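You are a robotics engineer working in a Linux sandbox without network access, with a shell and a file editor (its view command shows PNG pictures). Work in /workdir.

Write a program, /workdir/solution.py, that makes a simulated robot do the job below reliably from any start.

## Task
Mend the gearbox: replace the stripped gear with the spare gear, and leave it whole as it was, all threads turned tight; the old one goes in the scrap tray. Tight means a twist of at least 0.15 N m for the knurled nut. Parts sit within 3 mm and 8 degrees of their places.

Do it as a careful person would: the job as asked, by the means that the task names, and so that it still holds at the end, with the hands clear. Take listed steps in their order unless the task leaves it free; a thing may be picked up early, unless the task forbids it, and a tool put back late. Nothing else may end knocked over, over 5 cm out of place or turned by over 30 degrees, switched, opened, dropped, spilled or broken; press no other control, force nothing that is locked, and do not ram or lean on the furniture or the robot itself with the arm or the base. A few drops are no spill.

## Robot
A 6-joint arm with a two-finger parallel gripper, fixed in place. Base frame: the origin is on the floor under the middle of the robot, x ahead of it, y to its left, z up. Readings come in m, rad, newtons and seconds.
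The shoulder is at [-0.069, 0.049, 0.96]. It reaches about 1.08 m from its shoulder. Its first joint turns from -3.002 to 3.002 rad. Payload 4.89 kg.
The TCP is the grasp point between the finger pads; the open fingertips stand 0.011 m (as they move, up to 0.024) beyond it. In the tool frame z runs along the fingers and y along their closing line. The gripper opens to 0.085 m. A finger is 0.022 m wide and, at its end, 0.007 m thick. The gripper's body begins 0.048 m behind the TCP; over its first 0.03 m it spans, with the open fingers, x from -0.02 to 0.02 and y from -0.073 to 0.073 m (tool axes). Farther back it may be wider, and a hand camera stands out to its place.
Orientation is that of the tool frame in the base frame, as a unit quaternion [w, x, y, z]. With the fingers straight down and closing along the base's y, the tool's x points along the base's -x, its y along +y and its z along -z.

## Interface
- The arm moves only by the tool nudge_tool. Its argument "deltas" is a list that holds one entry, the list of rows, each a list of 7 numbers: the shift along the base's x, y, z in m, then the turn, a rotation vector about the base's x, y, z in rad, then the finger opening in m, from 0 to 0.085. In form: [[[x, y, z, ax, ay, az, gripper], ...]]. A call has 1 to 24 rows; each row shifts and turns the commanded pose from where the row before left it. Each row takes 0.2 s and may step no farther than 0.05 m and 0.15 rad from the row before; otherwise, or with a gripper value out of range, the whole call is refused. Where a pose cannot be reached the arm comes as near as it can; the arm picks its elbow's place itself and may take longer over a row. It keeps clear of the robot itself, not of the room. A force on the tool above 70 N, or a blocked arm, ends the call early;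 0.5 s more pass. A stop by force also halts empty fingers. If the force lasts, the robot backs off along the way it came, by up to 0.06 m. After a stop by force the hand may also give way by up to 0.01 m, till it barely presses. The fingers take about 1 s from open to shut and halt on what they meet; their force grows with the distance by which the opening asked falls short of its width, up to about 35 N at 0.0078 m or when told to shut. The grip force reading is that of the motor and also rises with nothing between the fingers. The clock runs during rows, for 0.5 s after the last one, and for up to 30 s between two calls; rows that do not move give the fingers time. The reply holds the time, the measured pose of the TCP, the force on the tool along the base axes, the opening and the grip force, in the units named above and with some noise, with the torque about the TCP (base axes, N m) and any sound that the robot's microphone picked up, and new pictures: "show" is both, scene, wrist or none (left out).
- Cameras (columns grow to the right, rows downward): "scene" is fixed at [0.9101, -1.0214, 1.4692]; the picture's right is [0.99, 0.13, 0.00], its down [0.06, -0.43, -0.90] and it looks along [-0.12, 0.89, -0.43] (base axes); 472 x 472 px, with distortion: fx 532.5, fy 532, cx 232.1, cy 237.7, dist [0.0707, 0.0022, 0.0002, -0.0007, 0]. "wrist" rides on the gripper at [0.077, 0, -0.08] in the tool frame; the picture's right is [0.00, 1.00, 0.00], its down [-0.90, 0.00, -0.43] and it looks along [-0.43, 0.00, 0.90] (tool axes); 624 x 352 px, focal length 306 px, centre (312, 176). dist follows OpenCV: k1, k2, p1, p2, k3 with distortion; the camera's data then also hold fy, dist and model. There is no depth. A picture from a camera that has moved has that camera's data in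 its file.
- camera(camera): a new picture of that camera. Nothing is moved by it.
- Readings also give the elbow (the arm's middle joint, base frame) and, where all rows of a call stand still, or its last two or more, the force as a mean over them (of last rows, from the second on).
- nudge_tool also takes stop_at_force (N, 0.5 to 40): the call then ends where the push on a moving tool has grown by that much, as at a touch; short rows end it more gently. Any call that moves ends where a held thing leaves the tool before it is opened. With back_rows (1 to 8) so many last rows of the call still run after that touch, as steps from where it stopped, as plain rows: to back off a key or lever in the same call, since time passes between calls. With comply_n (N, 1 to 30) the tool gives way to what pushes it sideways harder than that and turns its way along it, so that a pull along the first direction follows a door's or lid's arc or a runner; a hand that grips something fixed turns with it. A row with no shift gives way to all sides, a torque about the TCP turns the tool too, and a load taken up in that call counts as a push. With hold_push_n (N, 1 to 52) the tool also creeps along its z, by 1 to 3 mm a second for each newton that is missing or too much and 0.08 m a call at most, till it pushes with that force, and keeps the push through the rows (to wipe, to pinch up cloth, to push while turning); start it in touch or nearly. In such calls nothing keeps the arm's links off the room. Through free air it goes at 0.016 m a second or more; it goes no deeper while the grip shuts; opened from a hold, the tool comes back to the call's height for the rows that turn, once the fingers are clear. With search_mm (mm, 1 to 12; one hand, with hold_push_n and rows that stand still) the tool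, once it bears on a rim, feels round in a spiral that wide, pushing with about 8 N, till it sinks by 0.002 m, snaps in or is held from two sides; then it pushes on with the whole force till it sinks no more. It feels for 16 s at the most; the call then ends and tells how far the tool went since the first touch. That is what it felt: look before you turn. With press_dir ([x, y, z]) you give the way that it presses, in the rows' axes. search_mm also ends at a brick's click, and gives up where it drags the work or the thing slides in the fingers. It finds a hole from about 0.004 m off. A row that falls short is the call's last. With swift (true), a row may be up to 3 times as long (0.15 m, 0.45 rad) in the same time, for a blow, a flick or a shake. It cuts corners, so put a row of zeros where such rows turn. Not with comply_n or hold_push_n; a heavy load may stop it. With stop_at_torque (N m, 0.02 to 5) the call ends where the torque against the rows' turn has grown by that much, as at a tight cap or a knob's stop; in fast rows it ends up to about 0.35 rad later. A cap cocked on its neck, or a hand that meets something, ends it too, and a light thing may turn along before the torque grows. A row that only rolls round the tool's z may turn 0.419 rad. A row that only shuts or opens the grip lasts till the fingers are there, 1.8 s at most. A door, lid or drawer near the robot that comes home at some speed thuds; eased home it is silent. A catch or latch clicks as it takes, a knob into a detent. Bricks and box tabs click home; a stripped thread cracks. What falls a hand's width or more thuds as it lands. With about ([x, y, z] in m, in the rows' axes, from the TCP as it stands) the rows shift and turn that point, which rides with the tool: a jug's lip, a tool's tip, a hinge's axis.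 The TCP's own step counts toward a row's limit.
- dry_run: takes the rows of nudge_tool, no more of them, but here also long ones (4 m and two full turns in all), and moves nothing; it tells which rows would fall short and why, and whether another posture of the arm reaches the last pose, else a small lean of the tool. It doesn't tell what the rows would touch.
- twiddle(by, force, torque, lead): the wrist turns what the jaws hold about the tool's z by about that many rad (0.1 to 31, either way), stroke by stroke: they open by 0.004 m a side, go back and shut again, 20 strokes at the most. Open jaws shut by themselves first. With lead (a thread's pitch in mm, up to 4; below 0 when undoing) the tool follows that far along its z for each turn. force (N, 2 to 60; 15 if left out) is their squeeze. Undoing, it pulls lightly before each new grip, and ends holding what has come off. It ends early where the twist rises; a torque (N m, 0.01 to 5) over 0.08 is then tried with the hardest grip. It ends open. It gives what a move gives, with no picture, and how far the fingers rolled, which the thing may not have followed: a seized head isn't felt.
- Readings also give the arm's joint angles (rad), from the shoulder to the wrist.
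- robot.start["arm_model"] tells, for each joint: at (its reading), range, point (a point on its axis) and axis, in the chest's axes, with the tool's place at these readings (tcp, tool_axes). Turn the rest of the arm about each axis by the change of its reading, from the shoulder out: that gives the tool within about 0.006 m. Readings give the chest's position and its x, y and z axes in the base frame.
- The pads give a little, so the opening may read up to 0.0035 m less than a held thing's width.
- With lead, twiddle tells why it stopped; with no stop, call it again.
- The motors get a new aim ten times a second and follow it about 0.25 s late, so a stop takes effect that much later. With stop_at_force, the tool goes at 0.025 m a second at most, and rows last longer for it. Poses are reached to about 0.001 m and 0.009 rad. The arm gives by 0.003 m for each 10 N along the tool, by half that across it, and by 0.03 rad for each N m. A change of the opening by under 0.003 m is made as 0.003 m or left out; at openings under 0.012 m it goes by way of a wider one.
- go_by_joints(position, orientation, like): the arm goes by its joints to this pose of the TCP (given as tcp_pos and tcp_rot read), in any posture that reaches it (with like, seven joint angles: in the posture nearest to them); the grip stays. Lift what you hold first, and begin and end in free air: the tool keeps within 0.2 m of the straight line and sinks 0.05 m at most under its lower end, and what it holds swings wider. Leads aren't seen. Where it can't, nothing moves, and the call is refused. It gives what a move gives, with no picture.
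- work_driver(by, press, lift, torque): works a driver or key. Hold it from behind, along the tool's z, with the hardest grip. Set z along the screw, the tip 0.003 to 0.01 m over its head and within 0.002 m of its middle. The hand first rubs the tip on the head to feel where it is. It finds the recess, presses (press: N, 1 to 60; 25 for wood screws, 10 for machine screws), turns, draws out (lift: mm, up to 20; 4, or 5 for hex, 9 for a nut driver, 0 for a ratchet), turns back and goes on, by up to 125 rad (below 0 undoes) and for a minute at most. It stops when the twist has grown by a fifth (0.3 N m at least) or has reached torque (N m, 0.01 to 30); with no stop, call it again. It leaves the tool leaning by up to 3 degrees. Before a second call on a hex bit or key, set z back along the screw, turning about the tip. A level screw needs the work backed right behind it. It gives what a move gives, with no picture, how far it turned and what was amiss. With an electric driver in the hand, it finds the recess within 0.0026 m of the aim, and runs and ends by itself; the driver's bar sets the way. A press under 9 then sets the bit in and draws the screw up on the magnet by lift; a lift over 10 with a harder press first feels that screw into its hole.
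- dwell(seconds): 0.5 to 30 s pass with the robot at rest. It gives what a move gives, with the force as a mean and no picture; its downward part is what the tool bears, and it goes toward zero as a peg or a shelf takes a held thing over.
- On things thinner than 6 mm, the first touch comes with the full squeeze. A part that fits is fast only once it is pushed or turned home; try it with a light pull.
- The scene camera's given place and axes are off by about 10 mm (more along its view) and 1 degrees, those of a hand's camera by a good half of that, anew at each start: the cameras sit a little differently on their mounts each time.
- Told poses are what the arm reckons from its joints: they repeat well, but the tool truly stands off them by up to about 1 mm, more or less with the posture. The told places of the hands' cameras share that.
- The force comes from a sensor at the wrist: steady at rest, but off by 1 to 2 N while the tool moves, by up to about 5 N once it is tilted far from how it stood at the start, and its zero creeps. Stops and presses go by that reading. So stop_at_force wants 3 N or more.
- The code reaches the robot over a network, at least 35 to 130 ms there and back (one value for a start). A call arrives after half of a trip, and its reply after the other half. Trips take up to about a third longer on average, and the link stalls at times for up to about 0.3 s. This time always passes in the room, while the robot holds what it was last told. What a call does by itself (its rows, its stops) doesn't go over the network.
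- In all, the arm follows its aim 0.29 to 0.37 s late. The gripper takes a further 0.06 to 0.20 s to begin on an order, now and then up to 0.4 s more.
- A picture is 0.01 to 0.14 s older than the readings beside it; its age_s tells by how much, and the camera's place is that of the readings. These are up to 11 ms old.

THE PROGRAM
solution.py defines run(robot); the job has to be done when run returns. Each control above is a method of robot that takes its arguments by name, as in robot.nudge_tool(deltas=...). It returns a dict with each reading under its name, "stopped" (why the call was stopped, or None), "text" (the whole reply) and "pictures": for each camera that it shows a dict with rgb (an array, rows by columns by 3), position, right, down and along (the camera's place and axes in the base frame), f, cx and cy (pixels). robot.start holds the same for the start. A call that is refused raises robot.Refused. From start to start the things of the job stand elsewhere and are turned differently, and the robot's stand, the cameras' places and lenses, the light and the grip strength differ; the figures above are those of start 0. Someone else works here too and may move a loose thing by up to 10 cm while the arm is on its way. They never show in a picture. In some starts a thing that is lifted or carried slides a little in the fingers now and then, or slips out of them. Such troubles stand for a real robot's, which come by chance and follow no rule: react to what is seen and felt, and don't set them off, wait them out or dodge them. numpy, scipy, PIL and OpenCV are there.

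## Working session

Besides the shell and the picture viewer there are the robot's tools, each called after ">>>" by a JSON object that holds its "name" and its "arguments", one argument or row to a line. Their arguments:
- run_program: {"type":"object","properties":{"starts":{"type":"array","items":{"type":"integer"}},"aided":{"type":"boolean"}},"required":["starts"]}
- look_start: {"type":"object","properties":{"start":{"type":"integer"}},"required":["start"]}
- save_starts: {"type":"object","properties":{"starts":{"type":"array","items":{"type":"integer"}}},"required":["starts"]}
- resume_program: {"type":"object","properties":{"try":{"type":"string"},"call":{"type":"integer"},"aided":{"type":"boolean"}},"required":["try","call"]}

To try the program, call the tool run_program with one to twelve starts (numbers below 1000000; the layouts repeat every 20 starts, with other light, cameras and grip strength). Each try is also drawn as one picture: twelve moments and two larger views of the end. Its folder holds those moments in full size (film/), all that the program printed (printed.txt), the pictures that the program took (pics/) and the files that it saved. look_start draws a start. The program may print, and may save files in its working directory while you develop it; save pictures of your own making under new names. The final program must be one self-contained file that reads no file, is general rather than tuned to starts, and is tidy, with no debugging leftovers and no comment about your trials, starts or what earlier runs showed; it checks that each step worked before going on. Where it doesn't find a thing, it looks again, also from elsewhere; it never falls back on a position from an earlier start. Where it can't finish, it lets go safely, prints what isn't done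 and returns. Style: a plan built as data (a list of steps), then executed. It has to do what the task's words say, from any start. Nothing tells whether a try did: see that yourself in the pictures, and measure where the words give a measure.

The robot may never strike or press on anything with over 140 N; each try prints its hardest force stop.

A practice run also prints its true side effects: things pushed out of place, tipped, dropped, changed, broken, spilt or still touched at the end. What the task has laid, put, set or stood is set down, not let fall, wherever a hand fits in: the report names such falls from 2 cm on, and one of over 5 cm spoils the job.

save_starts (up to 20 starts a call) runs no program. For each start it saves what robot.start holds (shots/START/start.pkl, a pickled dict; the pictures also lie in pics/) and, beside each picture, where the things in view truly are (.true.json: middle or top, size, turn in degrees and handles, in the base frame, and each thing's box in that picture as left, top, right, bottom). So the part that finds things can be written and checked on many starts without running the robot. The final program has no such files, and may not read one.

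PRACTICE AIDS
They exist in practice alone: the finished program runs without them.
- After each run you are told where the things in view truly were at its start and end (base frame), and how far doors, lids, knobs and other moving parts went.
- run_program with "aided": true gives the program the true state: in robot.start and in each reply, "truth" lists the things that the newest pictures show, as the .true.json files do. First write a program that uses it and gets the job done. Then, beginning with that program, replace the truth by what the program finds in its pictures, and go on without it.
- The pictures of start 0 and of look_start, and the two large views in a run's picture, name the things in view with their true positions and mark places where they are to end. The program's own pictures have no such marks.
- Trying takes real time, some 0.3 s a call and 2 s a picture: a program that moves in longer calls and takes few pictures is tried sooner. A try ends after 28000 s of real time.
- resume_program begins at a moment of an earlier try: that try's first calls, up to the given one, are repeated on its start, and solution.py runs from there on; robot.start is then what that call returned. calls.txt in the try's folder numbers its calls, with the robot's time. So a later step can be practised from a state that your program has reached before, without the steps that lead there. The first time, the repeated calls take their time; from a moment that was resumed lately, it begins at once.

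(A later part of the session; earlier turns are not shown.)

```bash
cd /workdir; cat src/e_arm.py src/g_plan.py; cat t24.py; cat t18.py; cat sabotage.py; cat devhooks.py; cat ev.sh ds.sh
```

```text
# ------------------------------------------------------------------------------ arm

TIP, FINGER = 0.0235, 0.011  # the fingertips' reach beyond the TCP in a grip, and half their width
WRIST = 0.242  # from the TCP up to the wrist's joints
FARTHEST = 1.08  # from the first axis
WIDE, EMPTY = 0.085, 0.006  # the fingers' widest opening, and one at which they hold no part
ROLL = 2.8  # how far the wrist may roll either way
STILL = np.zeros((1, 6))


class Setback(Exception):
    """Something did not work out; the step may be tried again."""


class Lost(Setback):
    """A part is gone, so that trying again is of no use."""


class Arm:
    """The arm. The hand's frame lies at the TCP, with z up the fingers and x away from the camera."""

    def __init__(self, robot):
        self.robot, self.opening, self.holding = robot, WIDE, False
        self.axis = np.array(robot.start['arm_model']['point'][0])
        self.read(robot.start)

    def read(self, reply):
        w, x, y, z = reply['tcp_rot']
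        self.hand = Pose(np.array(reply['tcp_pos']), Rotation.from_quat([x, y, z, w]).as_matrix() * [-1, 1, -1])
        self.swing, *_, self.roll = reply['joint angles']
        self.width, self.twist = reply['width'], reply['ft_torque'][2]
        if self.holding and (self.width < EMPTY or 'left the tool' in str(reply['stopped'])):
            self.holding = False
            raise Setback('it slipped out of the fingers')
        return reply

    def deltas(self, rows):
        """Rows as the robot takes them, rounded so that the roundings do not add up."""
        rounded = np.diff(np.cumsum(rows, 0).round(4), axis=0, prepend=0).round(4)
        return [[row + [min(round(self.opening, 4), WIDE)] for row in rounded.tolist()]]

    def send(self, rows, **guard):
        """Runs the rows and tells whether the guard ended them."""
        for first in range(0, len(rows), 24):
            stopped = self.read(self.robot.nudge_tool(deltas=self.deltas(rows[first:first + 24]), **guard))['stopped']
            if stopped and not guard:
                raise Setback(f'the arm was held up ({stopped})')
            if stopped:
                return True
        return False

    def route(self, goals, step, spin=0.14):
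        """Rows that lead in straight lines through the goals, with the wrist turning the way that it can."""
        def wound(pose, roll=0.0):
            near = self.swing - roll + wrap(bearing(pose.p) - bearing(self.hand.p))
            lean = Rotation.from_matrix(pose.R @ turn(-pose.yaw)).as_rotvec()
            return np.array([*pose.p, near + wrap(pose.yaw - near), *lean])

        stops, legs = [wound(self.hand, self.roll), *map(wound, goals)], []
        for start, end in zip(stops, stops[1:]):
            way = end - start
            count = math.ceil(max(np.linalg.norm(way[:3]) / step, np.linalg.norm(way[3:]) / spin, 1))
            line = np.linspace(start, end, count + 1)
            turns = Rotation.from_rotvec(line[:, 4:]) * Rotation.from_euler('z', line[:, 3:4])
            legs += [np.hstack([np.diff(line[:, :3], axis=0), (turns[1:] * turns[:-1].inv()).as_rotvec()]), STILL]
        return np.vstack(legs[:-1])

    def reaches(self, pose):
        """Whether the hand gets there with a little to spare."""
        rows = self.route([pose.moved(0.006 * heading(bearing(pose.p)))], 1.0, 1.0)
        return 'would fall short' not in self.robot.dry_run(deltas=self.deltas(rows))

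    def stretch(self, pose):
        """How far out the wrist is from the arm's first axis."""
        return np.linalg.norm((pose(WRIST * UP) - self.axis)[..., :2], axis=-1)

    def forearm(self, attitude, swing):
        """Points under the wrist's joints and the forearm's end, measured from the TCP."""
        left = heading(swing + PI / 2)
        back = np.cross(attitude[:, 2], left)
        back *= 0.1 / np.linalg.norm(back)
        joints = WRIST * attitude[:, 2] + np.array([0 * back, back, back - 0.127 * left])
        return (joints[:, None] + around(0.05, -0.05)).reshape(-1, 3)

    def drawn_in(self, pose):
        """The pose, or if that is too far away, one nearer to the robot."""
        for _ in range(30):
            if self.reaches(pose):
                return pose
            pose = pose.moved(-0.006 * heading(bearing(pose.p)))
        raise Setback('it is out of reach')

    def travel(self, goal, clear):
        """Goes to the goal, or to over it, without crossing anything below the height clear."""
        goals = [self.hand, goal] if self.hand.p[2] < clear - 0.003 else [goal]
        goals = [self.drawn_in(pose.moved(max(clear - pose.p[2], 0) * UP)) for pose in goals]
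        self.send(self.route(goals, 0.022 if self.holding else 0.04))

    def feel(self, goal, step=0.005, force=4):
        """Goes slowly towards the goal and tells whether it touched something on the way."""
        return self.send(self.route([goal], step, 0.05), stop_at_force=force)

    def settle(self, goal, within=0.0003):
        """Takes out what is left of the way to a pose close by."""
        for _ in range(5):
            off = goal.inverse() @ self.hand
            if apart(goal.p, self.hand.p) < within and abs(off.p[2]) < 2 * within and abs(off.yaw) < 25 * within:
                return
            self.send(self.route([goal], 0.005))

    def roll_by(self, angle, pitch=0.0, **guard):
        """Rolls the wrist, clockwise from above, and follows a thread of that pitch."""
        count = math.ceil(abs(angle) / 0.41 + 1e-6)
        down = -self.hand.R[:, 2]
        return self.send(np.tile(np.concatenate([down * pitch / (2 * PI), down]) * angle / count, (count, 1)), **guard)

    def open(self, opening):
        self.holding, self.opening = False, opening
        self.send(STILL)

    def shut(self, width):
        """Shuts the fingers on something of that width, or of any if none is given."""
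        self.open(0.0)
        if self.width < EMPTY or width and abs(self.width - width) > 0.003:
            raise Setback('the fingers did not shut on it')
        self.holding = True

    def twiddle(self, **options):
        """Has the wrist work a nut by itself and tells why it stopped."""
        self.holding = False
        stopped = self.read(self.robot.twiddle(**options))['stopped']
        self.opening = self.width
        return str(stopped)

    def picture(self):
        return self.read(self.robot.nudge_tool(deltas=self.deltas(STILL), show='wrist'))['pictures']['wrist']
# ----------------------------------------------------------------------------- plan

PLAN = [
    ('find the gearbox, the spare gear and the scrap tray', Job.survey),
    ('unscrew the first nut', Job.remove, 'first nut'),
    ('unscrew the second nut', Job.remove, 'second nut'),
    ('lift off the bridge', Job.remove, 'bridge'),
    ('put the stripped gear in the scrap tray', Job.scrap, 'stripped gear'),
    ('put the spare gear on the axle', Job.fit_part, 'spare gear'),
    ('put the bridge back', Job.fit_part, 'bridge'),
    ('screw the first nut tight', Job.screw_on, 'first nut'),
    ('screw the second nut tight', Job.screw_on, 'second nut'),
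    ('take the hand away', Job.withdraw),
]
TRIES = 8


def carry_out(job, words, action, *names):
    """Does one step, starting it afresh after a setback; tells whether it got done."""
    parts = [job.things[name] for name in names]
    for attempt in range(TRIES):
        try:
            if attempt:
                job.recover(*parts)
            action(job, *parts)
            return True
        except (Setback, job.arm.robot.Refused) as trouble:
            print(f'Trying to {words}: {trouble}.')
            if isinstance(trouble, Lost):
                break
    return False


def run(robot):
    job = Job(robot)
    for done, step in enumerate(PLAN):
        if not carry_out(job, *step):
            carry_out(job, *PLAN[-1])
            print('Not done:', '; '.join(words for words, *_ in PLAN[done:]) + '.')
            return
    print('The gearbox is mended.')
from t18 import *
import t18
def known_of(l,but=None):
    sh=CASING.shape
    for n in l['fitted']: sh=sh.joined(KINDS[n][0].shape,np.array(KINDS[n][1]))
    return [(Pose(*l['gearbox']),sh)]+[(Pose(*p),KINDS[n][0].bulk or KINDS[n][0].shape) for n,p in l['poses'].items() if n!=but and n not in l['fitted'] and n!=l['held']]
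def map_of(d):
    L=load(d); j=[i for i,l in enumerate(L) if l['tag'].startswith('survey')][0]; l0=L[j]; bm=BenchMap(l0['gearbox'][0])
    for l in L[1:j+2]: bm.note(view_of(l,l0['mount']),known_of(l0))
    for l in L[j+2:j+5]:
        if 'hunt' not in l['tag'] and not l['held']: bm.note(view_of(l),known_of(l))
    return bm
if __name__=='__main__':
  ims=[]
  for a in sys.argv[2:]:
    d,k=a.split(':'); k=int(k); bm=map_of(d)
    i,ls,h=hunts(d)[k]; o=truth_of(ls,h['part'],h['middle']); kind=KINDS[h['part']][0]
    views=[screened(l,h['part']) for l in ls]; t=time.time()
    res=ranked(t18.discover(views,kind,h["middle"],bm)); cl=[(c[:2]*1000).round().tolist() for c in bm.clues(views,kind.tint)]
    if not res: print(a,'none',cl); continue
    p=res[0][1]
    print(a[4:],h['part'],o and (o['centre'],o['tilt']),'->',p(kind.shape.corners.max(0)*UP/2)*1000,' '.join(f'{s:.2f}@{math.degrees(q.tilt):.0f}' for s,q in res),cl,round(time.time()-t),flush=True)
    for v in views: ims.append(crop(draw(v,[(kind.shape,p)],2),v.project(p(kind.shape.solids[0].middle)),50,2))
  sheet(ims,6,sys.argv[1])
exec(open('dev.py').read())
def hunts(d):
    L=load(d); out=[]
    for i,l in enumerate(L):
        if 'hunt' in l: out.append((i,L[i-2:i+1],l['hunt']))
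    return out
def truth_of(ls,part,mid):
    name={'first nut':'knurled nut','second nut':'knurled nut','bridge':'gearbox bridge'}.get(part,part)
    c=[o for l in ls for o in (l['truth'] or []) if o['name']==name]
    return min(c,key=lambda o:np.linalg.norm(np.array(o['centre'])-mid)) if c else None
def crop(im,c,r=50,s=1):
    x,y=np.rint(c*s).astype(int); im=np.pad(im,((r*s,r*s),(r*s,r*s),(0,0))); x=np.clip(x,0,im.shape[1]-2*r*s); y=np.clip(y,0,im.shape[0]-2*r*s); return im[y:y+2*r*s,x:x+2*r*s].copy()
if __name__=='__main__':
    ims=[]
    for d,k in (('018_start81',1),('018_start84',2),('018_start87',3),('018_start90',0)):
        i,ls,h=hunts(d)[k]; o=truth_of(ls,h['part'],h['middle']); print(d,i,h['part'],o)
        for l in ls:
            v=screened(l,h['part']); im=draw(v,[],3); ims.append(crop(im,v.project(np.array(o['centre'])),50,3))
        m=cv2.resize(v.tinted(KINDS[h['part']][0].tint).astype(np.uint8)*255,None,fx=3,fy=3,interpolation=0)[:,:,None].repeat(3,2); ims.append(crop(m,v.project(np.array(o['centre'])),50,3))
    sheet(ims,4)

# ---- practice only: let parts fall while they are carried
_rng=np.random.default_rng(); _send0=Arm.send; _S['drops']={}
def _send(self,rows,**guard):
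    job=_S['job']; part=job and job.held
    far=len(rows)>3 and np.linalg.norm(np.sum(rows,0)[:2])>0.03
    if self.holding and part and not guard and far and not part.astray and _S['drops'].get(part.name,0)<DROPS[part.name] and _rng.random()<0.6:
        _S['drops'][part.name]=_S['drops'].get(part.name,0)+1
        k=int(_rng.integers(max(len(rows)//3,2),len(rows))); _send0(self,rows[:k])
        ax=_rng.normal(size=2); ax=ax/np.linalg.norm(ax)*_rng.uniform(0,0.45); up=self.hand
        self.holding=False; _send0(self,np.tile([0,0,0.004,ax[0]/4,ax[1]/4,0],(4,1)))
        _w('DROP',part.name); self.opening=0.05; _send0(self,np.tile([*_rng.normal(size=2)*0.003,0,0,0,0],(3,1))); self.opening=0.0
        _send0(self,np.tile([0,0,0,-ax[0]/4,-ax[1]/4,0],(4,1))); _send0(self,np.zeros((4,6)))
        raise Setback('practice drop')
    return _send0(self,rows,**guard)
Arm.send=_send
DROPS={'first nut':1,'second nut':1,'bridge':1,'stripped gear':1,'spare gear':1}


# ---- development hooks (not part of the final program)
import pickle as _pk, time as _tm, traceback as _tb, sys as _sys
_LOG=[]; _F=open('dev.txt','w'); _S={'t':0,'job':None,'truth':None}
def _w(*a): print(f"[{_S['t']:.1f}]",*a,file=_F,flush=True)
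def _r(v,k=1000,n=1): return (np.asarray(v,float)*k).round(n).tolist()
def _callers():
    f=_sys._getframe(2); out=[]
    while f and f.f_code.co_name!='carry_out':
        if not f.f_code.co_name.startswith(('_','<')) and f.f_code.co_name not in('send','read'): out.append(f.f_code.co_name)
        f=f.f_back
    return '<'.join(out[:4])
_read0=Arm.read
def _read(self,reply):
    _S['t']=reply['time_s']; _S['reply']=reply
    if reply.get('truth'): _S['truth']=reply['truth']
    _w('   ',_callers(),_r(reply['tcp_pos']),'q7',reply['joint angles'][6],'w',reply['width'],'gf',reply['grip_force'],'F',reply['force'],'Tz',reply['ft_torque'][2],str(reply.get('stopped') or '')[:70])
    return _read0(self,reply)
Arm.read=_read
_look0=Job.look
def _look(self):
    _S['job']=self
    before=self.grip if self.held else None
    try: return _look0(self)
    finally: _note(self,before)
def _note(self,before):
    r=_S['reply']
    if 'wrist' not in (r.get('pictures') or {}): return
    _LOG.append(dict(tag=_callers(),t=_S['t'],pic=r['pictures']['wrist'],truth=r.get('truth'),pos=r['tcp_pos'],rot=r['tcp_rot'],width=r['width'],mount=self.mount.copy(),gain=self.gain,bench=self.bench,
        gearbox=self.gearbox and (self.gearbox.p,self.gearbox.R),held=self.held and self.held.name,grip=before and (before.p,before.R),fitted=[t.name for t in self.things.values() if t.fitted],
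        poses={t.name:(t.pose.p,t.pose.R) for t in self.things.values() if t.pose}))
    _w('LOOK',len(_LOG)-1,_callers(),'' if before is None else f'grip {_r(before.p)} -> {_r(self.grip.p)} yaw {self.grip.yaw:.3f} tilt {self.grip.tilt:.3f}')
    for o in r.get('truth') or []:
        key=(o['name'],tuple(o.get('centre',o.get('top'))),o.get('yaw'),o.get('tilt'))
        if key not in _S.setdefault('seen',set()):
            _S['seen'].add(key); _w('      TRUE',*key, ('in hand '+str(_r(self.arm.hand.inverse()(key[1])))) if apart(key[1],self.arm.hand.p)<0.03 and abs(key[1][2]-self.arm.hand.p[2])<0.05 else '')
Job.look=_look
_rate0=rate
def rate(view,kind,pose,share):
    m=_rate0(view,kind,pose,share); _S.setdefault('rates',[]).append(f'{m:.2f}({share:.2f})'); return m
_locate0=locate
def locate(view,kind,guesses,reach,*a,**k):
    _S['rates']=[]; t=_tm.process_time(); p=_locate0(view,kind,guesses,reach,*a,**k)
    _w('  locate',kind.tint.__name__,len(kind.shape.solids),f'reach {reach:.3f}',*_S['rates'],'->',p and (_r(p.p),round(math.degrees(p.yaw),2),'off',_r(p.p-guesses[0].p),'tilt',round(p.tilt,2)),f'{_tm.process_time()-t:.1f}s'); return p
_tri0=triangulate
def triangulate(*a):
    p,s=_tri0(*a); _w('  triangulate',_r(p.p),round(s,2)); return p,s
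_cal0=Job.calibrate
def _cal(self):
    try: return _cal0(self)
    finally: _w('MOUNT',_r(self.mount),'gearbox',_r(self.gearbox.p),math.degrees(self.gearbox.yaw))
Job.calibrate=_cal
_carry0=carry_out
def carry_out(job,words,*a):
    _w('STEP',words); ok=_carry0(job,words,*a); _S.setdefault('times',[]).append(round(_S['t'])); return ok
_init0=Setback.__init__
def _sinit(self,*a): _w('SETBACK',*a); Exception.__init__(self,*a)
Setback.__init__=_sinit
_run0=run
def run(robot):
    try: _run0(robot)
    except Exception: print(_tb.format_exc()[-900:]); _w(_tb.format_exc())
    finally: _pk.dump(_LOG,open('log.pkl','wb')); print('times',_S.get('times'))
_disc0=discover
def discover(views,kind,middle,bm):
    t=_tm.process_time(); r=ranked(_disc0(views,kind,middle,bm)); p=r and r[0][1]
    _LOG[-1]['hunt']=dict(middle=middle,part=[t.name for t in _S['job'].things.values() if t.astray][0],found=p and (p.p,p.R))
    _w('  DISCOVER',_LOG[-1]['hunt']['part'],'at',_r(middle),' '.join(f'{s:.2f}@{math.degrees(q.tilt):.0f}' for s,q in r),'->',p and _r(p(kind.shape.corners.max(0)*UP/2)),f'{_tm.process_time()-t:.1f}s'); return r
_fit0=fit
def fit(views,*a,**k):
    p,s=_fit0(views,*a,**k)
    if _sys._getframe(1).f_code.co_name=='slide_on': _w('  jointfit',_r(p.p),round(s,2))
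    return p,s
#!/bin/bash
# ev.sh run pattern before after
grep -B$3 -A$4 -m${5:-1} "$2" runs/$1/dev.txt | sed -E 's/ +/ /g; s/ gf [0-9.]+//; s/ Tz [-0-9.]+//' | cut -c1-190
#!/bin/bash
# ds.sh run : digest of drops and hunts
for d in "$@"; do echo == $d; grep -E "DROP|DISCOVER|SETBACK|STEP|Error|TRUE (knurled|gearbox bridge|spare gear|stripped)" runs/$d/dev.txt | awk '/DROP|SETBACK/{p=1} p' | grep -v "practice drop" | sed -E 's/ +/ /g' | cut -c1-150; done
```

```bash
cd /workdir; sed -n 1,300p src/f_job.py
```

```text
# ------------------------------------------------------------------------------ job

CLEAR = 0.1  # what is carried at this height over the bench passes over the gearbox
SLACK = 0.014  # how much wider than a part the fingers open
TIGHT = 0.2  # N m, with a margin for the sensor
# How the hand may lean when it puts something down; the camera keeps it from leaning far one way.
LEANS = np.array([turn(0, pitch, roll) for roll in (0, 0.5, -0.5) for pitch in np.arange(-0.5, 1.0, 0.01)])


def righting(grip):
    """The hand's attitude that brings what it holds nearest to upright."""
    return LEANS[np.argmax(LEANS[:, 2] @ grip.R[:, 2] - 0.5 * np.abs(LEANS[:, 2, 1]))]


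@dataclass(eq=False)
class Thing:
    name: str
    kind: Kind
    seat: np.ndarray = None  # its place in the gearbox
    pin_top: float = 0.0  # the top of the pins that it slides over
    fitted: bool = False
    stands: float = 0.0  # how high over the bench it may stand, if not on it
    pose: Pose = None  # where it was last seen lying
    astray: bool = False  # whether it has fallen from there, so that it may lie any way up

    @property
    def opening(self):
        """How wide the fingers open for it; if it has fallen, they take it across its widest part."""
        return (2 * self.kind.shape.solids[0].half[1] if self.astray else self.kind.width) + SLACK

    @property
    def watched(self):
        """Whether it matters just how it sits in the fingers."""
        return not self.astray and self.kind is not STRIPPED_GEAR

    def lose(self, near):
        self.fitted, self.astray, self.pose = False, True, near


class Job:
    """What is known of the bench, and the steps that are done on it."""

    def __init__(self, robot):
        self.arm = Arm(robot)
        self.things = {thing.name: thing for thing in (
            Thing('first nut', NUT, np.array([STUD, 0, NUT_SEAT]), STUD_TOP, fitted=True),
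            Thing('second nut', NUT, np.array([-STUD, 0, NUT_SEAT]), STUD_TOP, fitted=True),
            Thing('bridge', BRIDGE, BRIDGE_SEAT * UP, STUD_TOP, fitted=True),
            Thing('stripped gear', STRIPPED_GEAR, GEAR_SEAT * UP, AXLE_TOP, fitted=True),
            Thing('spare gear', SPARE_GEAR, GEAR_SEAT * UP, AXLE_TOP, stands=BLOCK_TOP),
            Thing('scrap tray', TRAY))}
        self.gearbox, self.bench, self.bench_map = None, BENCH, None
        self.bumps = []  # poses of the hand at which its fingers met something
        self.held, self.grip = None, None  # the part in the fingers and its pose in the hand's frame
        self.gripped = None  # where its bores showed when it was gripped
        self.mount, self.gain, self.reach = np.zeros(6), None, None
        scene = robot.start['pictures']['scene']
        eye, along = np.array(scene['position']), np.array(scene['along'])
        self.ahead = bearing(eye + along * min((BENCH - eye[2]) / min(along[2], -0.01), 1.5))

    # What is known

    def assembly(self):
        """The gearbox as it looks with the parts that are on it now."""
        kind = CASING
        for part in self.things.values():
            if part.fitted:
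                kind = replace(kind, shape=kind.shape.joined(part.kind.shape, part.seat))
                if part.kind is BRIDGE:
                    kind = replace(kind, tint=BRIDGE.tint, marks=BRIDGE.marks + part.seat)
        return kind

    def known(self, but=None):
        """The pose and shape of each thing that is known to stand on the bench."""
        loose = [(thing.pose, thing.kind.bulk or thing.kind.shape) for thing in self.things.values()
                 if thing.pose and not thing.astray and thing not in (but, self.held)]
        return [(self.gearbox, self.assembly().shape), *loose]

    def any_astray(self):
        return any(thing.astray for thing in self.things.values())

    def along(self, quarters=0):
        """The yaw of a hand that faces along the gearbox, or a quarter turn from that, and away from the robot."""
        ahead = bearing(self.gearbox.p)
        return ahead + wrap(self.gearbox.yaw + quarters * PI / 2 - ahead, PI)

    # Looking

    def look(self):
        """Takes a picture, and notes from it how the held part sits and where the bench is free."""
        picture, arm = self.arm.picture(), self.arm
        if self.gain is None:
            rgb = np.asarray(picture['rgb'], float).reshape(-1, 3)
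            orange = (rgb[:, 0] > 1.25 * rgb[:, 1]) & (rgb[:, 1] > 1.3 * rgb[:, 2])
            self.gain = WOOD / np.median(rgb[orange], 0) if orange.mean() > 0.15 else None
        view = View(picture, self.mount, 1.0 if self.gain is None else self.gain)
        view.screen(arm.hand, fingers(arm.width))
        if self.held:
            if self.held.watched:
                self.check_grip(view)
            view.screen(arm.hand @ self.grip, self.held.kind.shape)
        if self.bench_map and not self.any_astray():
            self.bench_map.note(view, self.known())
        return view

    def check_grip(self, view):
        kind, hand = self.held.kind, self.arm.hand
        pose = locate(view, replace(kind, tint=whatever, sure=0.06), [hand @ self.grip], 0.006)
        if not pose:
            raise Setback(f'the {self.held.name} does not sit right in the fingers')
        self.grip, pixels = hand.inverse() @ pose, view.project(pose(kind.shape.mouths))
        if self.gripped is None:
            self.gripped = pixels
        if np.abs(pixels - self.gripped).max() > 3:
            raise Setback(f'the {self.held.name} has slid in the fingers')

    def look_from(self, hand):
        self.travel(hand)
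        return self.look()

    def outlooks(self, last):
        """Poses from which to search: over where a thing was last, then over the whole bench."""
        if last:
            towards = self.gearbox.p - last.p
            middle = last.p + towards * min(0.08 / max(np.linalg.norm(towards), 0.01), 1)
            yield level(at_height(middle - 0.12 * heading(bearing(middle)), self.bench + 0.24), bearing(middle))
        for swing, out in ((0, 0.76), (0.35, 0.72), (-0.35, 0.68), (0, 0.6), (0.8, 0.68), (-0.8, 0.68)):
            way = self.ahead + swing
            yield Pose(at_height(out * heading(way), self.bench + 0.36), turn(way, -0.1))

    def search(self, name, kind, last, heights, shun=()):
        """Looks for a thing from one outlook after another, with the hand empty."""
        if self.held:
            self.put_aside()
        self.arm.opening = WIDE
        for outlook in self.outlooks(last):
            view = self.look_from(outlook)
            height = view.camera.p[2] - self.bench
            middle = view.camera([0, 0, height / -view.camera.R[2, 2]])
            guesses = [level(middle + z * UP, last.yaw if last else 0.0) for z in heights]
            pose = locate(view, kind, guesses, height, PI, 0.004, shun)
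            if pose and apart(pose.p, self.arm.axis) < FARTHEST:
                return pose
        raise Setback(f'the {name} is nowhere to be seen')

    def sight_gearbox(self, hand_of):
        """Measures the gearbox from the pose that hand_of gives; if it has been moved, finds it first."""
        held = self.held
        for _ in range(3):
            view = self.look_from(hand_of())
            pose = locate(view, self.assembly(), [self.gearbox], 0.012)
            if pose and apart(pose.p, self.gearbox.p) < 0.008:
                self.gearbox = pose
                return view
            pose = pose or self.search('gearbox', self.assembly(), self.gearbox, [0])
            self.gearbox = level(at_height(pose.p, self.bench), pose.yaw)
            if held is not self.held:
                break
        raise Setback('the gearbox is not where it was')

    def sight_thing(self, thing, hand_of):
        """Finds a loose thing from beside the pose that hand_of gives."""
        held, last, heights = self.held, thing.pose, {0, thing.stands}
        shun = [other.pose.p if other.pose else self.gearbox(other.seat) for other in self.things.values()
                if other is not thing and other.kind is thing.kind]
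        for _ in range(3):
            hand = hand_of()
            view = self.look_from(hand.moved(0.05 * np.sign(hand.inverse()(self.gearbox.p)[1]) * hand.R[:, 1]))
            rests = [Pose(at_height(thing.pose.p, self.bench + z), thing.pose.R) for z in heights]
            pose = locate(view, thing.kind, rests, 0.02, 0.1, 0.003, shun)
            if pose:
                thing.pose = pose
                return view
            shun.append(thing.pose.p)
            thing.pose, thing.astray = last, thing.seat is not None
            thing.pose, thing.astray = self.search(thing.name, thing.kind, last, heights, shun), False
            if held is not self.held:
                break
        raise Setback(f'the {thing.name} is not where it was')

    def hunt(self, part):
        """Finds a part that has fallen, by looking at one place after another from three sides."""
        rings = np.vstack([0 * UP, around(0.1, 0), around(0.18, 0) @ turn(PI / 6)])
        places, visited, found = list(at_height(part.pose.p, self.bench) + rings), [], [(part.kind.plain, None)]
        clearance, self.arm.opening = self.bench_map.room(self.known()), 0.07
        while places and len(visited) < 20 and found[0][0] < 1.3 * part.kind.plain:
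            place = places[0]
            away = bearing(place - self.gearbox.p + 0.2 * heading(self.ahead))
            views = [self.look_from(level(place, away + swing) @ level([-0.03, 0, 0.2])) for swing in (0, -1.2, 1.2)]
            for view, thing in product(views, self.known()):
                view.screen(*thing)
            found = ranked(found + discover(views, part.kind, place, self.bench_map))
            visited.append(place)
            places = [place for place in self.bench_map.clues(views, part.kind.tint) + places
                      if all(apart(place, other) > 0.04 for other in visited)
                      and clearance(place + [self.bench_map.HIGH * UP]) > 0.07]
        pose = found[0][1]
        if not pose:
            raise Lost(f'the {part.name} is nowhere to be seen')
        part.pose = pose
        if pose.tilt < 0.3 and min(abs(self.bench + z - pose.p[2]) for z in (0, part.stands)) < 0.004:
            part.astray, part.pose = False, level(pose.p, pose.yaw)
        elif part.kind is NUT and np.linalg.norm(pose.p - self.gearbox(at_height(part.seat, THREAD_TOP))) < 0.006:
            part.astray, part.pose, part.fitted = False, None, True

    def calibrate(self):
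        """Learns how the camera sits on the hand by looking at the gearbox from several sides."""
        kind, across = self.assembly(), self.along(1)
        start, views, pixels = self.gearbox, [], []

        def misses(x):
            for view in views:
                view.set_mount(x[4:])
            places = start.changed([*x[:3], 0, 0, x[3]])(kind.shape.mouths)
            return np.concatenate([(view.project(places) - seen).ravel() for view, seen in zip(views, pixels)] +
                                  [0.3 * x[4:] / MOUNT_LOOSE, [0.3 * (start.p[2] + x[2] - BENCH) / 0.002]])

        for shift, height, quarters, lean in ((0, 0.2, 0, 0), (0, 0.13, 0, 0), (0, 0.13, 1, 0), (0.05, 0.13, 0, 0.3),
                                              (0, 0.13, -1, 0), (-0.05, 0.13, 0, 0)):
            view = self.look_from(Pose(self.gearbox([shift, 0, height]), turn(across + quarters * PI / 2, -lean)))
            pose = locate(view, kind, [self.gearbox.moved(z * UP) for z in (0, 0.006, -0.006)], 0.03, 0.04, 0.005)
            if not pose:
                raise Setback('the gearbox does not show clearly')
            views.append(view)
            pixels.append(view.project(pose(kind.shape.mouths)))
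            x = least_squares(misses, np.zeros(10), x_scale=0.01).x
            self.gearbox, self.mount = start.changed([*x[:3], 0, 0, x[3]]), x[4:]
        self.gearbox, share = fit(views, kind.shape, self.gearbox, play(kind, 0.002), self.mount)
        if share < 0.6:
            raise Setback('the pictures of the gearbox do not agree')
        self.bench = self.gearbox.p[2]
        return views

    # Choosing poses for the hand

    def body(self, opening):
        """Points on the hand, on what it holds and on the camera's line of sight to that, in the hand's frame."""
        held = [self.grip(self.held.kind.shape.corners)] if self.held else []
        return np.concatenate([fingers(opening).corners, PALM.corners, SIGHT, *held])

    def awkwardness(self, hand, body, clearance):
        """A cost for a pose of the hand that is near things, far out or twisted; hand.p may hold many places."""
        points, too_low = body @ hand.R.T, False
        if hand.tilt > 0.6:
            forearm = self.arm.forearm(hand.R, self.ahead)
            points, too_low = np.vstack([points, forearm]), forearm[:, 2].min() < 0.04
        gap = clearance(hand.p[..., None, :] + points)
        twist = np.abs(wrap(hand.yaw - np.arctan2(hand.p[..., 1], hand.p[..., 0])))
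        return (15 * np.maximum(0.018 - gap, 0) + 100 * np.maximum(0.004 - gap, 0) + 0.03 * twist +
                100 * np.maximum(self.arm.stretch(hand) - self.reach, 0) + 10 * (twist > 2.6) + 10 * too_low)

    def hand_on(self, kind, place, yaw, lean=0.0):
        """The hand's pose for holding a part that stands at the place."""
        corner = Pose(place + kind.tips * UP - (FINGER - 0.016 * lean) * heading(yaw), turn(yaw, -lean))
        return corner.changed([FINGER, 0, TIP, 0, 0, 0])

    def hand_for(self, place, yaw):
        """The hand's pose that puts the held part level at the place; yaw is the hand's."""
        return level(place, yaw + self.grip.yaw) @ self.grip.inverse()

    def upright_grips(self, part):
        """Poses of the hand for picking up a part that stands upright, each with a cost."""
        pose, kind = part.pose, part.kind
        for yaw in pose.yaw + np.array([0, PI]) if kind.period else bearing(pose.p) + np.arange(-9, 10) * PI / 12:
            for lean in np.arange(0, 0.5, 0.04):
                yield self.hand_on(kind, pose.p, yaw, lean), lean

    def righting_grips(self, part):
        """Poses of the hand for picking up a fallen part; those cost least from which it can be turned upright."""
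        pose, shape = part.pose, part.kind.shape
        axis, floor = pose.R[:, 0 if part.kind.period else 2], pose(shape.corners)[:, 2].min() + 0.0015
        for yaw in bearing(axis) + np.arange(0, 24, 12 if part.kind.period else 1) * PI / 12:
            for lean in np.arange(-0.48, 0.4, 0.12):
                middle = Pose(pose(shape.solids[0].middle), turn(yaw, -lean))
                depth = min((middle.p[2] - floor - FINGER * abs(math.sin(lean))) / math.cos(lean), 0.005)
                hand = middle @ level((TIP - depth) * UP)
                grip = hand.inverse() @ pose
                left = 0 if part.kind is STRIPPED_GEAR else Pose(grip.p, righting(grip) @ grip.R).tilt
                yield hand, 0.3 * abs(lean) + 0.5 * left + 2 * abs(axis @ hand.R[:, 1])

    def best_grip(self, part):
        """The hand's pose for picking up a part, within reach and clear of other things."""
        def cost(hand, own):
            bumped = sum(apart(hand.p, bump.p) < 0.015 and abs(wrap(hand.yaw - bump.yaw, PI)) < 0.3 for bump in self.bumps)
            return own + self.awkwardness(hand, body, clearance) + 0.5 * bumped

        itself = [(part.pose.moved(-UP), shape) for shape in (part.kind.shape, BLOCK)]
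        body, clearance = self.body(part.opening), self.bench_map.room(self.known(part) + itself)
        grips = self.righting_grips(part) if part.astray else self.upright_grips(part)
        for hand, _ in sorted(grips, key=lambda grip: cost(*grip))[:12]:
            if self.arm.reaches(hand.moved(0.035 * UP)):
                return hand
        raise Setback(f'the {part.name} is out of reach')

    def free_spot(self):
        """The nearest good pose of the hand for putting down what it holds, as upright as that can be."""
        arm, attitude, clearance = self.arm, righting(self.grip), self.bench_map.room(self.known())
        body, places = self.body(arm.width + SLACK), self.bench_map.places[::3, ::3].reshape(-1, 3)
        places = places[(clearance(places[:, None]) > 0.01) & (arm.stretch(level(places)) < self.reach + 0.1)]
        may_roll = 6 * self.held.astray * np.maximum(0.045 - clearance(places[:, None]), 0)
```

```bash
cd /workdir; sed -n 300,600p src/f_job.py
```

```text
        may_roll = 6 * self.held.astray * np.maximum(0.045 - clearance(places[:, None]), 0)
        places = places - (body @ attitude[2]).min() * UP
        choices = []
        for yaw in self.along() + np.arange(-12, 12) * PI / 12:
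            hands = Pose(places, turn(yaw) @ attitude)
            way = np.linalg.norm(places - arm.hand.p, axis=1) + 0.03 * abs(wrap(yaw - arm.hand.yaw))
            far_out = 5 * np.maximum(arm.stretch(hands) + 0.02 + 0.02 * hands.tilt - self.reach, 0)
            cost = self.awkwardness(hands, body[::3], clearance) + way + far_out + may_roll
            choices.append((cost.min(), Pose(places[cost.argmin()], hands.R)))
        return min(choices, key=lambda choice: choice[0])[1]

    # Moving parts

    def travel(self, hand):
        body = self.body(self.arm.width)
        hang = max(TIP, -(body @ hand.R[2]).min(), -(body @ self.arm.hand.R[2]).min())
        self.arm.travel(hand, self.bench + CLEAR + hang + 0.04 * self.any_astray())

    def height(self):
        """How high over the bench the held part's underside is."""
        return self.arm.hand(self.grip.p)[2] - self.bench

    def reach_round(self, part, pose, hand):
        """Brings the open fingers down beside a part that lies at the pose, as far as they go."""
        arm = self.arm
        arm.opening = part.opening
        if arm.feel(hand.moved(0.03 * UP)) or arm.feel(hand):
            if arm.hand.p[2] - TIP > pose(part.kind.shape.corners)[:, 2].max() - 0.004:
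                self.bumps.append(arm.hand)
                raise Setback('the fingers met something on the way down')
            hand = Pose(at_height(hand.p, max(hand.p[2], arm.hand.p[2] + 0.001)), hand.R)
        arm.settle(hand, 0.0005)

    def lift(self, part, pose, rise):
        """Grips a part that lies at the pose and draws it straight up."""
        arm = self.arm
        arm.shut(None if part.astray else part.kind.width)
        grip = arm.hand.inverse() @ pose
        self.held, self.grip, self.gripped = part, Pose(grip.p * [1, 0, 1], grip.R), None
        try:
            if part.watched:
                self.look()
            if arm.feel(arm.hand.moved(rise * UP), 0.003, 8):
                raise Setback(f'the {part.name} sticks')
        except Setback:
            if arm.holding:
                self.let_go()
            raise
        part.fitted = False

    def let_go(self):
        """Opens the fingers and draws them up and away from the part."""
        self.arm.open(self.arm.width + SLACK)
        self.held = None
        self.travel(self.arm.hand)

    def take_out(self, part):
        """Takes a part off the gearbox."""
        def hand_of():
            return self.hand_on(part.kind, self.gearbox(part.seat), self.along(part.kind is NUT))

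        self.sight_gearbox(hand_of)
        pose = self.gearbox @ level(part.seat)
        self.reach_round(part, pose, hand_of())
        if part.kind is NUT:
            self.unscrew(part)
            pose = level(self.arm.hand.p - (TIP + NUT.tips) * UP)
        self.lift(part, pose, self.bench + part.pin_top + 0.004 - pose.p[2])

    def pick_up(self, part):
        """Picks up a part that lies loose."""
        def hand_of():
            self.arm.opening = 0.06
            return self.best_grip(part)

        first = self.sight_thing(part, hand_of)
        grip = part.pose.inverse() @ hand_of()
        over = (part.pose @ grip).moved(0.035 * UP)
        self.travel(over)
        if self.arm.feel(over):
            raise Setback('the hand met something on the way down')
        second = self.look()
        pose = locate(second, part.kind, [part.pose], 0.012, 0.05, 0.003)
        pose, share = triangulate([first, second], part.kind, [part.pose, pose]) if pose else (None, 0)
        if share < 0.5:
            raise Setback(f'the {part.name} is no longer where it was')
        part.pose = pose
        self.reach_round(part, pose, pose @ grip)
        self.lift(part, pose, 0.026 if part.stands > 0.003 else 0.005)

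    def take(self, part):
        """Takes a part from wherever it is. One that has fallen is turned upright first, unless it is scrap."""
        for _ in range(6):
            if part.astray:
                self.hunt(part)
            if not part.astray:
                return self.take_out(part) if part.fitted else self.pick_up(part)
            hand = self.best_grip(part)
            self.travel(hand)
            self.reach_round(part, part.pose, hand)
            self.lift(part, part.pose, 0.026)
            if part.kind is STRIPPED_GEAR:
                return None
            self.put_aside()
        raise Setback(f'the {part.name} does not stand up')

    def set_down(self, hand):
        """Lowers the held part until it stands, as it should with the hand at that pose; tells whether it did."""
        arm, part = self.arm, self.held
        doubt = 0.007 if part.watched else 0.015
        self.travel(hand)
        touched = arm.feel(hand.moved((doubt + 0.005) * UP)) or arm.feel(hand.moved(-doubt * UP), 0.0012)
        if not touched or arm.hand.p[2] > hand.p[2] + doubt:
            return False
        pose = hand @ self.grip
        part.pose, part.stands = level(pose.p, pose.yaw), 0.0
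        self.let_go()
        return True

    def put_aside(self):
        for _ in range(4):
            hand = self.free_spot()
            if self.set_down(hand):
                return
            self.bench_map.blocks.append((level(at_height(hand.p, self.bench)), BLOCK))
        raise Setback('there is no free place on the bench')

    def slide_on(self, rest):
        """Lowers the held part over its pins until it rests at that height."""
        def hand_at(height, shift=0.0):
            return self.hand_for(self.gearbox(at_height(part.seat, height)) + shift,
                                 self.gearbox.yaw - self.grip.yaw if part.kind.period else yaw)

        arm, part = self.arm, self.held
        yaw = self.along(part.kind is NUT)
        aside = self.sight_gearbox(lambda: hand_at(CLEAR).changed([0, 0.04, 0, 0, 0, 0]))
        above = self.look_from(hand_at(CLEAR))
        gearbox, share = fit([aside, above], self.assembly().shape, self.gearbox, play(CASING))
        if share < 0.55:
            raise Setback('the gearbox is no longer where it was')
        self.gearbox = gearbox
        arm.feel(hand_at(part.pin_top + 0.008))
        for shift in [0.0, *around(0.0014, 0)]:
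            arm.settle(hand_at(part.pin_top + 0.0025, shift))
            if self.work_down(rest):
                return
            arm.feel(arm.hand.moved((part.pin_top + 0.0025 - self.height()) * UP), 0.003, 8)
        raise Setback(f'the {part.name} does not go on')

    def work_down(self, rest):
        """Lets the held part sink on its pins, rocking a gear until its teeth mesh; tells whether it got down."""
        arm, part = self.arm, self.held
        for twist in (0.07, -0.14, 0.21, -0.25) * 2 if part.kind is SPARE_GEAR else (0, 0):
            arm.feel(arm.hand.moved((rest - 0.003 - self.height()) * UP), 0.0012)
            if self.height() < rest + 0.0018:
                return True
            if self.height() > part.pin_top - 0.0015:
                break
            arm.feel(arm.hand.moved(0.001 * UP))
            arm.roll_by(twist)
        return False

    # Screwing

    def stroke(self, place, way, **guard):
        """Turns a nut that stands at the place as far as the wrist rolls; way is 1 to tighten and -1 to undo."""
        arm = self.arm
        arm.roll_by(-way * ROLL - arm.roll)
        arm.settle(self.hand_on(NUT, place, arm.hand.yaw), 0.0007)
        arm.shut(NUT.width)
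        stopped = arm.roll_by(way * ROLL - arm.roll, PITCH, **guard)
        arm.open(NUT.width + 0.01)
        return stopped

    def unscrew(self, nut):
        """Undoes the nut that the fingers stand round, and ends holding it."""
        for height in np.arange(NUT_SEAT, THREAD_TOP - PITCH / 2, PITCH * ROLL / PI):
            self.stroke(self.gearbox(at_height(nut.seat, height)), -1)
        self.arm.roll_by(ROLL - 0.5 - self.arm.roll)
        for _ in range(3):
            if 'come off' in self.arm.twiddle(by=-31, force=20, torque=0.6, lead=-1000 * PITCH):
                return
        raise Setback(f'the {nut.name} does not come off')

    def run_down(self, nut):
        """Turns a nut that stands on its stud until it meets the bridge."""
        for count in range(11):
            height = max(THREAD_TOP - count * PITCH * ROLL / PI, NUT_SEAT)
            if self.stroke(self.gearbox(at_height(nut.seat, height)), 1, stop_at_torque=0.12) and count > 3:
                return
        raise Setback(f'the {nut.name} does not take the thread')

    def tighten(self):
        """Twists the nut between the fingers in small steps until it is felt to be tight."""
        arm = self.arm
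        for _ in range(3):
            arm.roll_by(-1.0 - arm.roll)
            slack = arm.twist
            arm.shut(NUT.width)
            for _ in range(15):
                arm.roll_by(0.06)
                if arm.twist - slack >= TIGHT:
                    return
            arm.open(NUT.width + 0.01)
            arm.twiddle(by=6, force=30, torque=0.3, lead=1000 * PITCH)
        raise Setback('the nut does not get tight')

    # The steps of the plan

    def survey(self):
        self.gearbox, self.mount, self.bench_map = None, np.zeros(6), None
        self.gearbox = self.search('gearbox', self.assembly(), None, [0])
        self.ahead = bearing(self.gearbox.p)
        views = self.calibrate()
        for thing in self.things.values():
            if not thing.fitted:
                thing.pose = self.search(thing.name, thing.kind, None, {0, thing.stands})
        self.bench_map = BenchMap(self.gearbox.p)
        self.bench_map.blocks.append((level(at_height(self.things['spare gear'].pose.p, self.bench)), BLOCK))
        for view in views:
            self.bench_map.note(view, self.known())
        self.look()
        self.look_from(level(at_height(self.gearbox.p - 0.15 * heading(self.ahead), self.bench + 0.28), self.ahead))
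        far_out = level(at_height(heading(self.ahead), self.bench + 0.08), self.ahead)
        self.reach = self.arm.stretch(self.arm.drawn_in(far_out))

    def remove(self, part):
        self.take(part)
        self.put_aside()
        if not locate(self.look(), part.kind, [part.pose], 0.01):
            raise Setback(f'the {part.name} does not lie where it was put')

    def scrap(self, part):
        def hand_of():
            hang = -self.body(self.arm.width)[:, 2].min()
            return level(at_height(tray.pose.p, self.bench + TRAY_FLOOR + hang), bearing(tray.pose.p))

        tray = self.things['scrap tray']
        self.take(part)
        self.sight_thing(tray, lambda: hand_of().changed([-0.02, 0, 0.12, 0, 0, 0]))
        if not self.set_down(hand_of()):
            raise Setback('the gear met something over the tray')
        part.stands = TRAY_FLOOR
        if not locate(self.look(), part.kind, [part.pose], 0.02):
            part.lose(part.pose)
            self.hunt(part)
        if apart(part.pose.p, tray.pose.p) > 0.045:
            raise Setback(f'the {part.name} does not lie in the tray')
        part.astray = False

    def fit_part(self, part):
        self.take(part)
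        self.slide_on(part.seat[2])
        part.fitted, part.pose = True, None
        self.let_go()
        if not self.seated(part):
            part.lose(self.gearbox)
            raise Setback(f'the {part.name} does not sit in its place')

    def screw_on(self, nut):
        self.take(nut)
        self.slide_on(THREAD_TOP)
        nut.fitted, nut.pose, self.held = True, None, None
        self.arm.open(NUT.width + 0.01)
        self.run_down(nut)
        self.tighten()
        self.let_go()
        if not self.seated(nut):
            raise Setback(f'the {nut.name} does not sit on the bridge')

    def seated(self, part):
        """Whether the part shows in its place on the gearbox."""
        view = self.sight_gearbox(lambda: level(self.gearbox(part.seat), self.along(part.kind is NUT)))
        seat = level(self.gearbox(part.seat), self.gearbox.yaw)
        pose = locate(view, part.kind, [seat], 0.005)
        return pose is not None and apart(pose.p, seat.p) < 0.002

    def withdraw(self):
        self.recover()
        self.arm.opening = WIDE
        self.look_from(next(self.outlooks(None)))

    def recover(self, part=None):
        """Gets the hand empty and clear. If its fingers have shut on nothing, the part has fallen."""
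        if self.held and self.arm.holding:
            self.put_aside()
            return
        if part and (self.held or self.arm.width < EMPTY):
            part.lose(self.arm.hand)
        self.let_go()
```

```bash
cd /workdir; cat dev.py sub.py t25.py t26.py; ls runs | tail -30; (timeout 500 python t24.py tmpA 021_start84:8 021_start93:6 021_start93:10 021_start81:6 021_start81:12 > tmp/a.txt &  timeout 500 python t24.py tmpB 021_start84:2 021_start81:0 021_start96:2 021_start96:3 021_start96:7 018_start81:0 018_start81:1 018_start84:2 018_start87:2 018_start87:3 > tmp/b.txt; wait); cat tmp/a.txt tmp/b.txt
```

```text
import pickle,glob,sys,os,time
for _f in sorted(glob.glob('/workdir/src/[a-z]_*.py')): exec(compile(open(_f).read(),_f,'exec'))
np.set_printoptions(precision=2,suppress=True,linewidth=200)
def load(d): return pickle.load(open(f'/workdir/runs/{d}/log.pkl','rb'))
def hand_of(l):
    w,x,y,z=l['rot']; return Pose(np.array(l['pos']),Rotation.from_quat([x,y,z,w]).as_matrix()@np.diag([-1.,1,-1]))
def gain_of(l):
    rgb=l['pic']['rgb'].reshape(-1,3).astype(float); w=rgb[(rgb[:,0]>1.25*rgb[:,1])&(rgb[:,1]>1.3*rgb[:,2])]
    return WOOD/np.median(w,0)
def view_of(l,mount=None,gain=None):
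    v=View(l['pic'],l['mount'] if mount is None else mount,l['gain'] if l.get('gain') is not None else gain_of(l)); v.screen(hand_of(l),fingers(l["width"])); return v
KINDS={'first nut':(NUT,[STUD,0,NUT_SEAT]),'second nut':(NUT,[-STUD,0,NUT_SEAT]),'bridge':(BRIDGE,BRIDGE_SEAT*UP),'stripped gear':(STRIPPED_GEAR,GEAR_SEAT*UP),'spare gear':(SPARE_GEAR,GEAR_SEAT*UP),'scrap tray':(TRAY,None)}
def screened(l,but):
    v=view_of(l); sh=CASING.shape
    for n in l['fitted']: sh=sh.joined(KINDS[n][0].shape,np.array(KINDS[n][1]))
    v.screen(Pose(*l['gearbox']),sh)
    for n,p in l['poses'].items():
        if n!=but and n not in l['fitted']: v.screen(Pose(*p),KINDS[n][0].bulk or KINDS[n][0].shape)
    return v
def draw(view,items,scale=2,mask=False,text=''):
    im=cv2.resize(np.clip(view.rgb,0,255).astype(np.uint8)[:,:,::-1],None,fx=scale,fy=scale,interpolation=cv2.INTER_CUBIC).copy()
    for shape,pose in items:
        pts,px,ac=view.outline(shape,pose)
        for p,q in zip(pts,px):
            cv2.circle(im,tuple(np.round(((q+0.5)*scale-0.5)*16).astype(int)),12,(0,0,255) if p['bore'] else (0,255,0) if p['colour'].any() else (255,255,0),-1,cv2.LINE_AA,4)
    if mask:
        u,v=np.meshgrid(np.arange(624),np.arange(352)); d=np.stack([(u-view.centre[0])/view.focus[0],(v-view.centre[1])/view.focus[1],1+0*u],-1)
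        m=cv2.resize(view.in_sight(view.camera(d*0.3)).astype(np.uint8),None,fx=scale,fy=scale,interpolation=0)
        im[cv2.morphologyEx(m,cv2.MORPH_GRADIENT,np.ones((2,2)))>0]=(255,0,255)
    cv2.putText(im,text,(5,20),0,0.6,(0,255,255),2)
    return im
def sheet(ims,cols=2,name='s'):
    h=max(i.shape[0] for i in ims); w=max(i.shape[1] for i in ims)
    ims=[np.pad(i,((0,h-i.shape[0]),(0,w-i.shape[1]),(0,0))) for i in ims]
    while len(ims)%cols: ims.append(ims[0]*0)
    cv2.imwrite(f'/workdir/tmp/{name}.png',np.vstack([np.hstack(ims[k:k+cols]) for k in range(0,len(ims),cols)]))
def sub(f,a,b,n=1):
    f=[x for x in __import__('glob').glob(f'/workdir/src/{f}_*.py')][0]
    s=open(f).read(); assert s.count(a)>=1,(f,a); assert n==0 or s.count(a)==1,('many',a); open(f,'w').write(s.replace(a,b))
def between(f,a,b,new):
    f=[x for x in __import__('glob').glob(f'/workdir/src/{f}_*.py')][0]
    s=open(f).read(); i=s.index(a); j=s.index(b,i+1) if b else len(s); open(f,'w').write(s[:i]+new+s[j:])
from t18 import *
ims=[]
for a in sys.argv[1:]:
    d,k=a.split(':'); i,ls,h=hunts(d)[int(k)]; p=Pose(*h['found']); kind=KINDS[h['part']][0]
    for l in ls[:2]:
        v=screened(l,h['part']); c=v.project(p(kind.shape.solids[0].middle)); ims.append(crop(draw(v,[(kind.shape,p)],2),c,50,2))
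    m=cv2.resize(v.tinted(kind.tint).astype(np.uint8)*255,None,fx=2,fy=2,interpolation=0)[:,:,None].repeat(3,2); ims.append(crop(m,c,50,2))
sheet(ims,6)
from t24 import *
ims=[]
for d,k in (('021_start93',12),('021_start81',6)):
    bm=map_of(d); i,ls,h=hunts(d)[k]; o=truth_of(ls,h['part'],h['middle']); kind=KINDS[h['part']][0]
    m=(bm.bare*255).astype(np.uint8)[:,:,None].repeat(3,2); c=bm.cells(np.array(o['centre'])); cv2.circle(m,(int(c[0]),int(c[1])),4,(0,0,255),1)
    ims.append(cv2.resize(m[::-1],(400,400),interpolation=0))
    for l in ls[:2]:
        v=screened(l,h['part']); ims.append(crop(draw(v,[],3),v.project(np.array(o['centre'])),66,3))
sheet(ims,3,'sc')
a=cv2.imread('tmp/sa.png'); c=cv2.imread('tmp/sc.png')
cv2.imwrite('tmp/s.png',np.vstack([np.hstack([a[200:400,:600],a[800:1000,600:]]),a[1000:1200],c]))
015_start51
015_start55
016_start44
016_start46
016_start51
016_start55
017_start61
017_start62
017_start65
017_start66
017_start67
017_start68
017_start69
017_start72
017_start73
017_start74
017_start78
017_start79
018_start81
018_start84
018_start87
018_start90
019_start81
020_start81
021_start81
021_start84
021_start87
021_start90
021_start93
021_start96
start84:8 first nut ([0.663, 0.438, 0.826], 0) -> [759.6  566.43 764.59] 0.45@55 0.41@55 0.34@62 [[954.0, 574.0], [520.0, 447.0]] 7
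start93:6 first nut ([0.799, 0.536, 0.757], 180) -> [882.6  416.61 786.99] 0.55@106 0.53@104 0.53@106 [[942.0, 714.0]] 13
start93:10 first nut ([0.799, 0.536, 0.757], 180) -> [755.68 441.33 763.11] 0.44@58 0.44@59 0.43@61 [[927.0, 281.0], [775.0, 448.0]] 13
start81:6 stripped gear ([0.698, 0.705, 0.763], 140) -> [722.54 736.21 767.11] 0.46@128 0.43@52 0.35@51 [[471.0, 617.0], [900.0, 834.0]] 70
start81:12 stripped gear ([0.698, 0.705, 0.763], 140) -> [750.54 702.85 767.04] 0.44@121 0.42@127 0.41@54 [[940.0, 931.0], [1009.0, 885.0]] 55
start84:2 first nut ([0.525, 0.448, 0.762], 90) -> [524.16 448.87 762.98] 0.53@94 0.53@93 0.42@85 [] 8
start81:0 second nut ([0.562, 0.686, 0.76], 43) -> [562.6  685.83 758.72] 0.78@45 0.78@46 0.77@47 [[906.0, 742.0], [848.0, 784.0]] 12
start96:2 second nut ([0.792, 0.374, 0.762], 90) -> [792.41 373.8  759.68] 0.89@91 0.89@90 0.88@89 [[992.0, 658.0], [599.0, 651.0]] 9
start96:3 second nut ([0.79, 0.374, 0.76], 44) -> [790.57 374.47 757.83] 0.77@47 0.77@46 0.76@45 [[994.0, 658.0], [599.0, 650.0]] 10
start96:7 stripped gear ([0.78, 0.654, 0.761], 180) -> [781.43 655.68 761.09] 0.56@161 0.56@164 0.55@149 [[516.0, 580.0], [976.0, 662.0]] 59
start81:0 first nut ([0.709, 0.519, 0.757], 180) -> [709.6  519.43 758.85] 1.45@177 1.45@177 1.45@177 [[711.0, 521.0], [769.0, 870.0]] 11
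start81:1 first nut ([0.75, 0.368, 0.762], 90) -> [749.85 368.65 759.56] 0.74@88 0.71@88 0.56@7 [[750.0, 368.0], [958.0, 529.0]] 9
start84:2 second nut ([0.635, 0.561, 0.762], 90) -> [634.09 561.25 761.56] 0.57@90 0.53@90 0.52@91 [[485.0, 486.0]] 8
start87:2 stripped gear ([0.607, 0.478, 0.761], 0) -> [608.07 477.22 760.69] 0.57@5 0.57@6 0.57@4 [[492.0, 412.0], [447.0, 428.0]] 95
start87:3 spare gear ([0.773, 0.259, 0.761], 180) -> [774.21 258.12 760.55] 1.48@172 1.47@171 1.46@169 [[774.0, 255.0]] 25
```

```bash
cd /workdir; python - <<'E'
import cv2,numpy as np
a=cv2.imread('tmp/tmpA.png'); b=cv2.imread('tmp/tmpB.png'); print(a.shape,b.shape)
cv2.imwrite('tmp/s.png',np.vstack([a,b]))
E
```

```text
(600, 1200, 3) (1000, 1200, 3)
```

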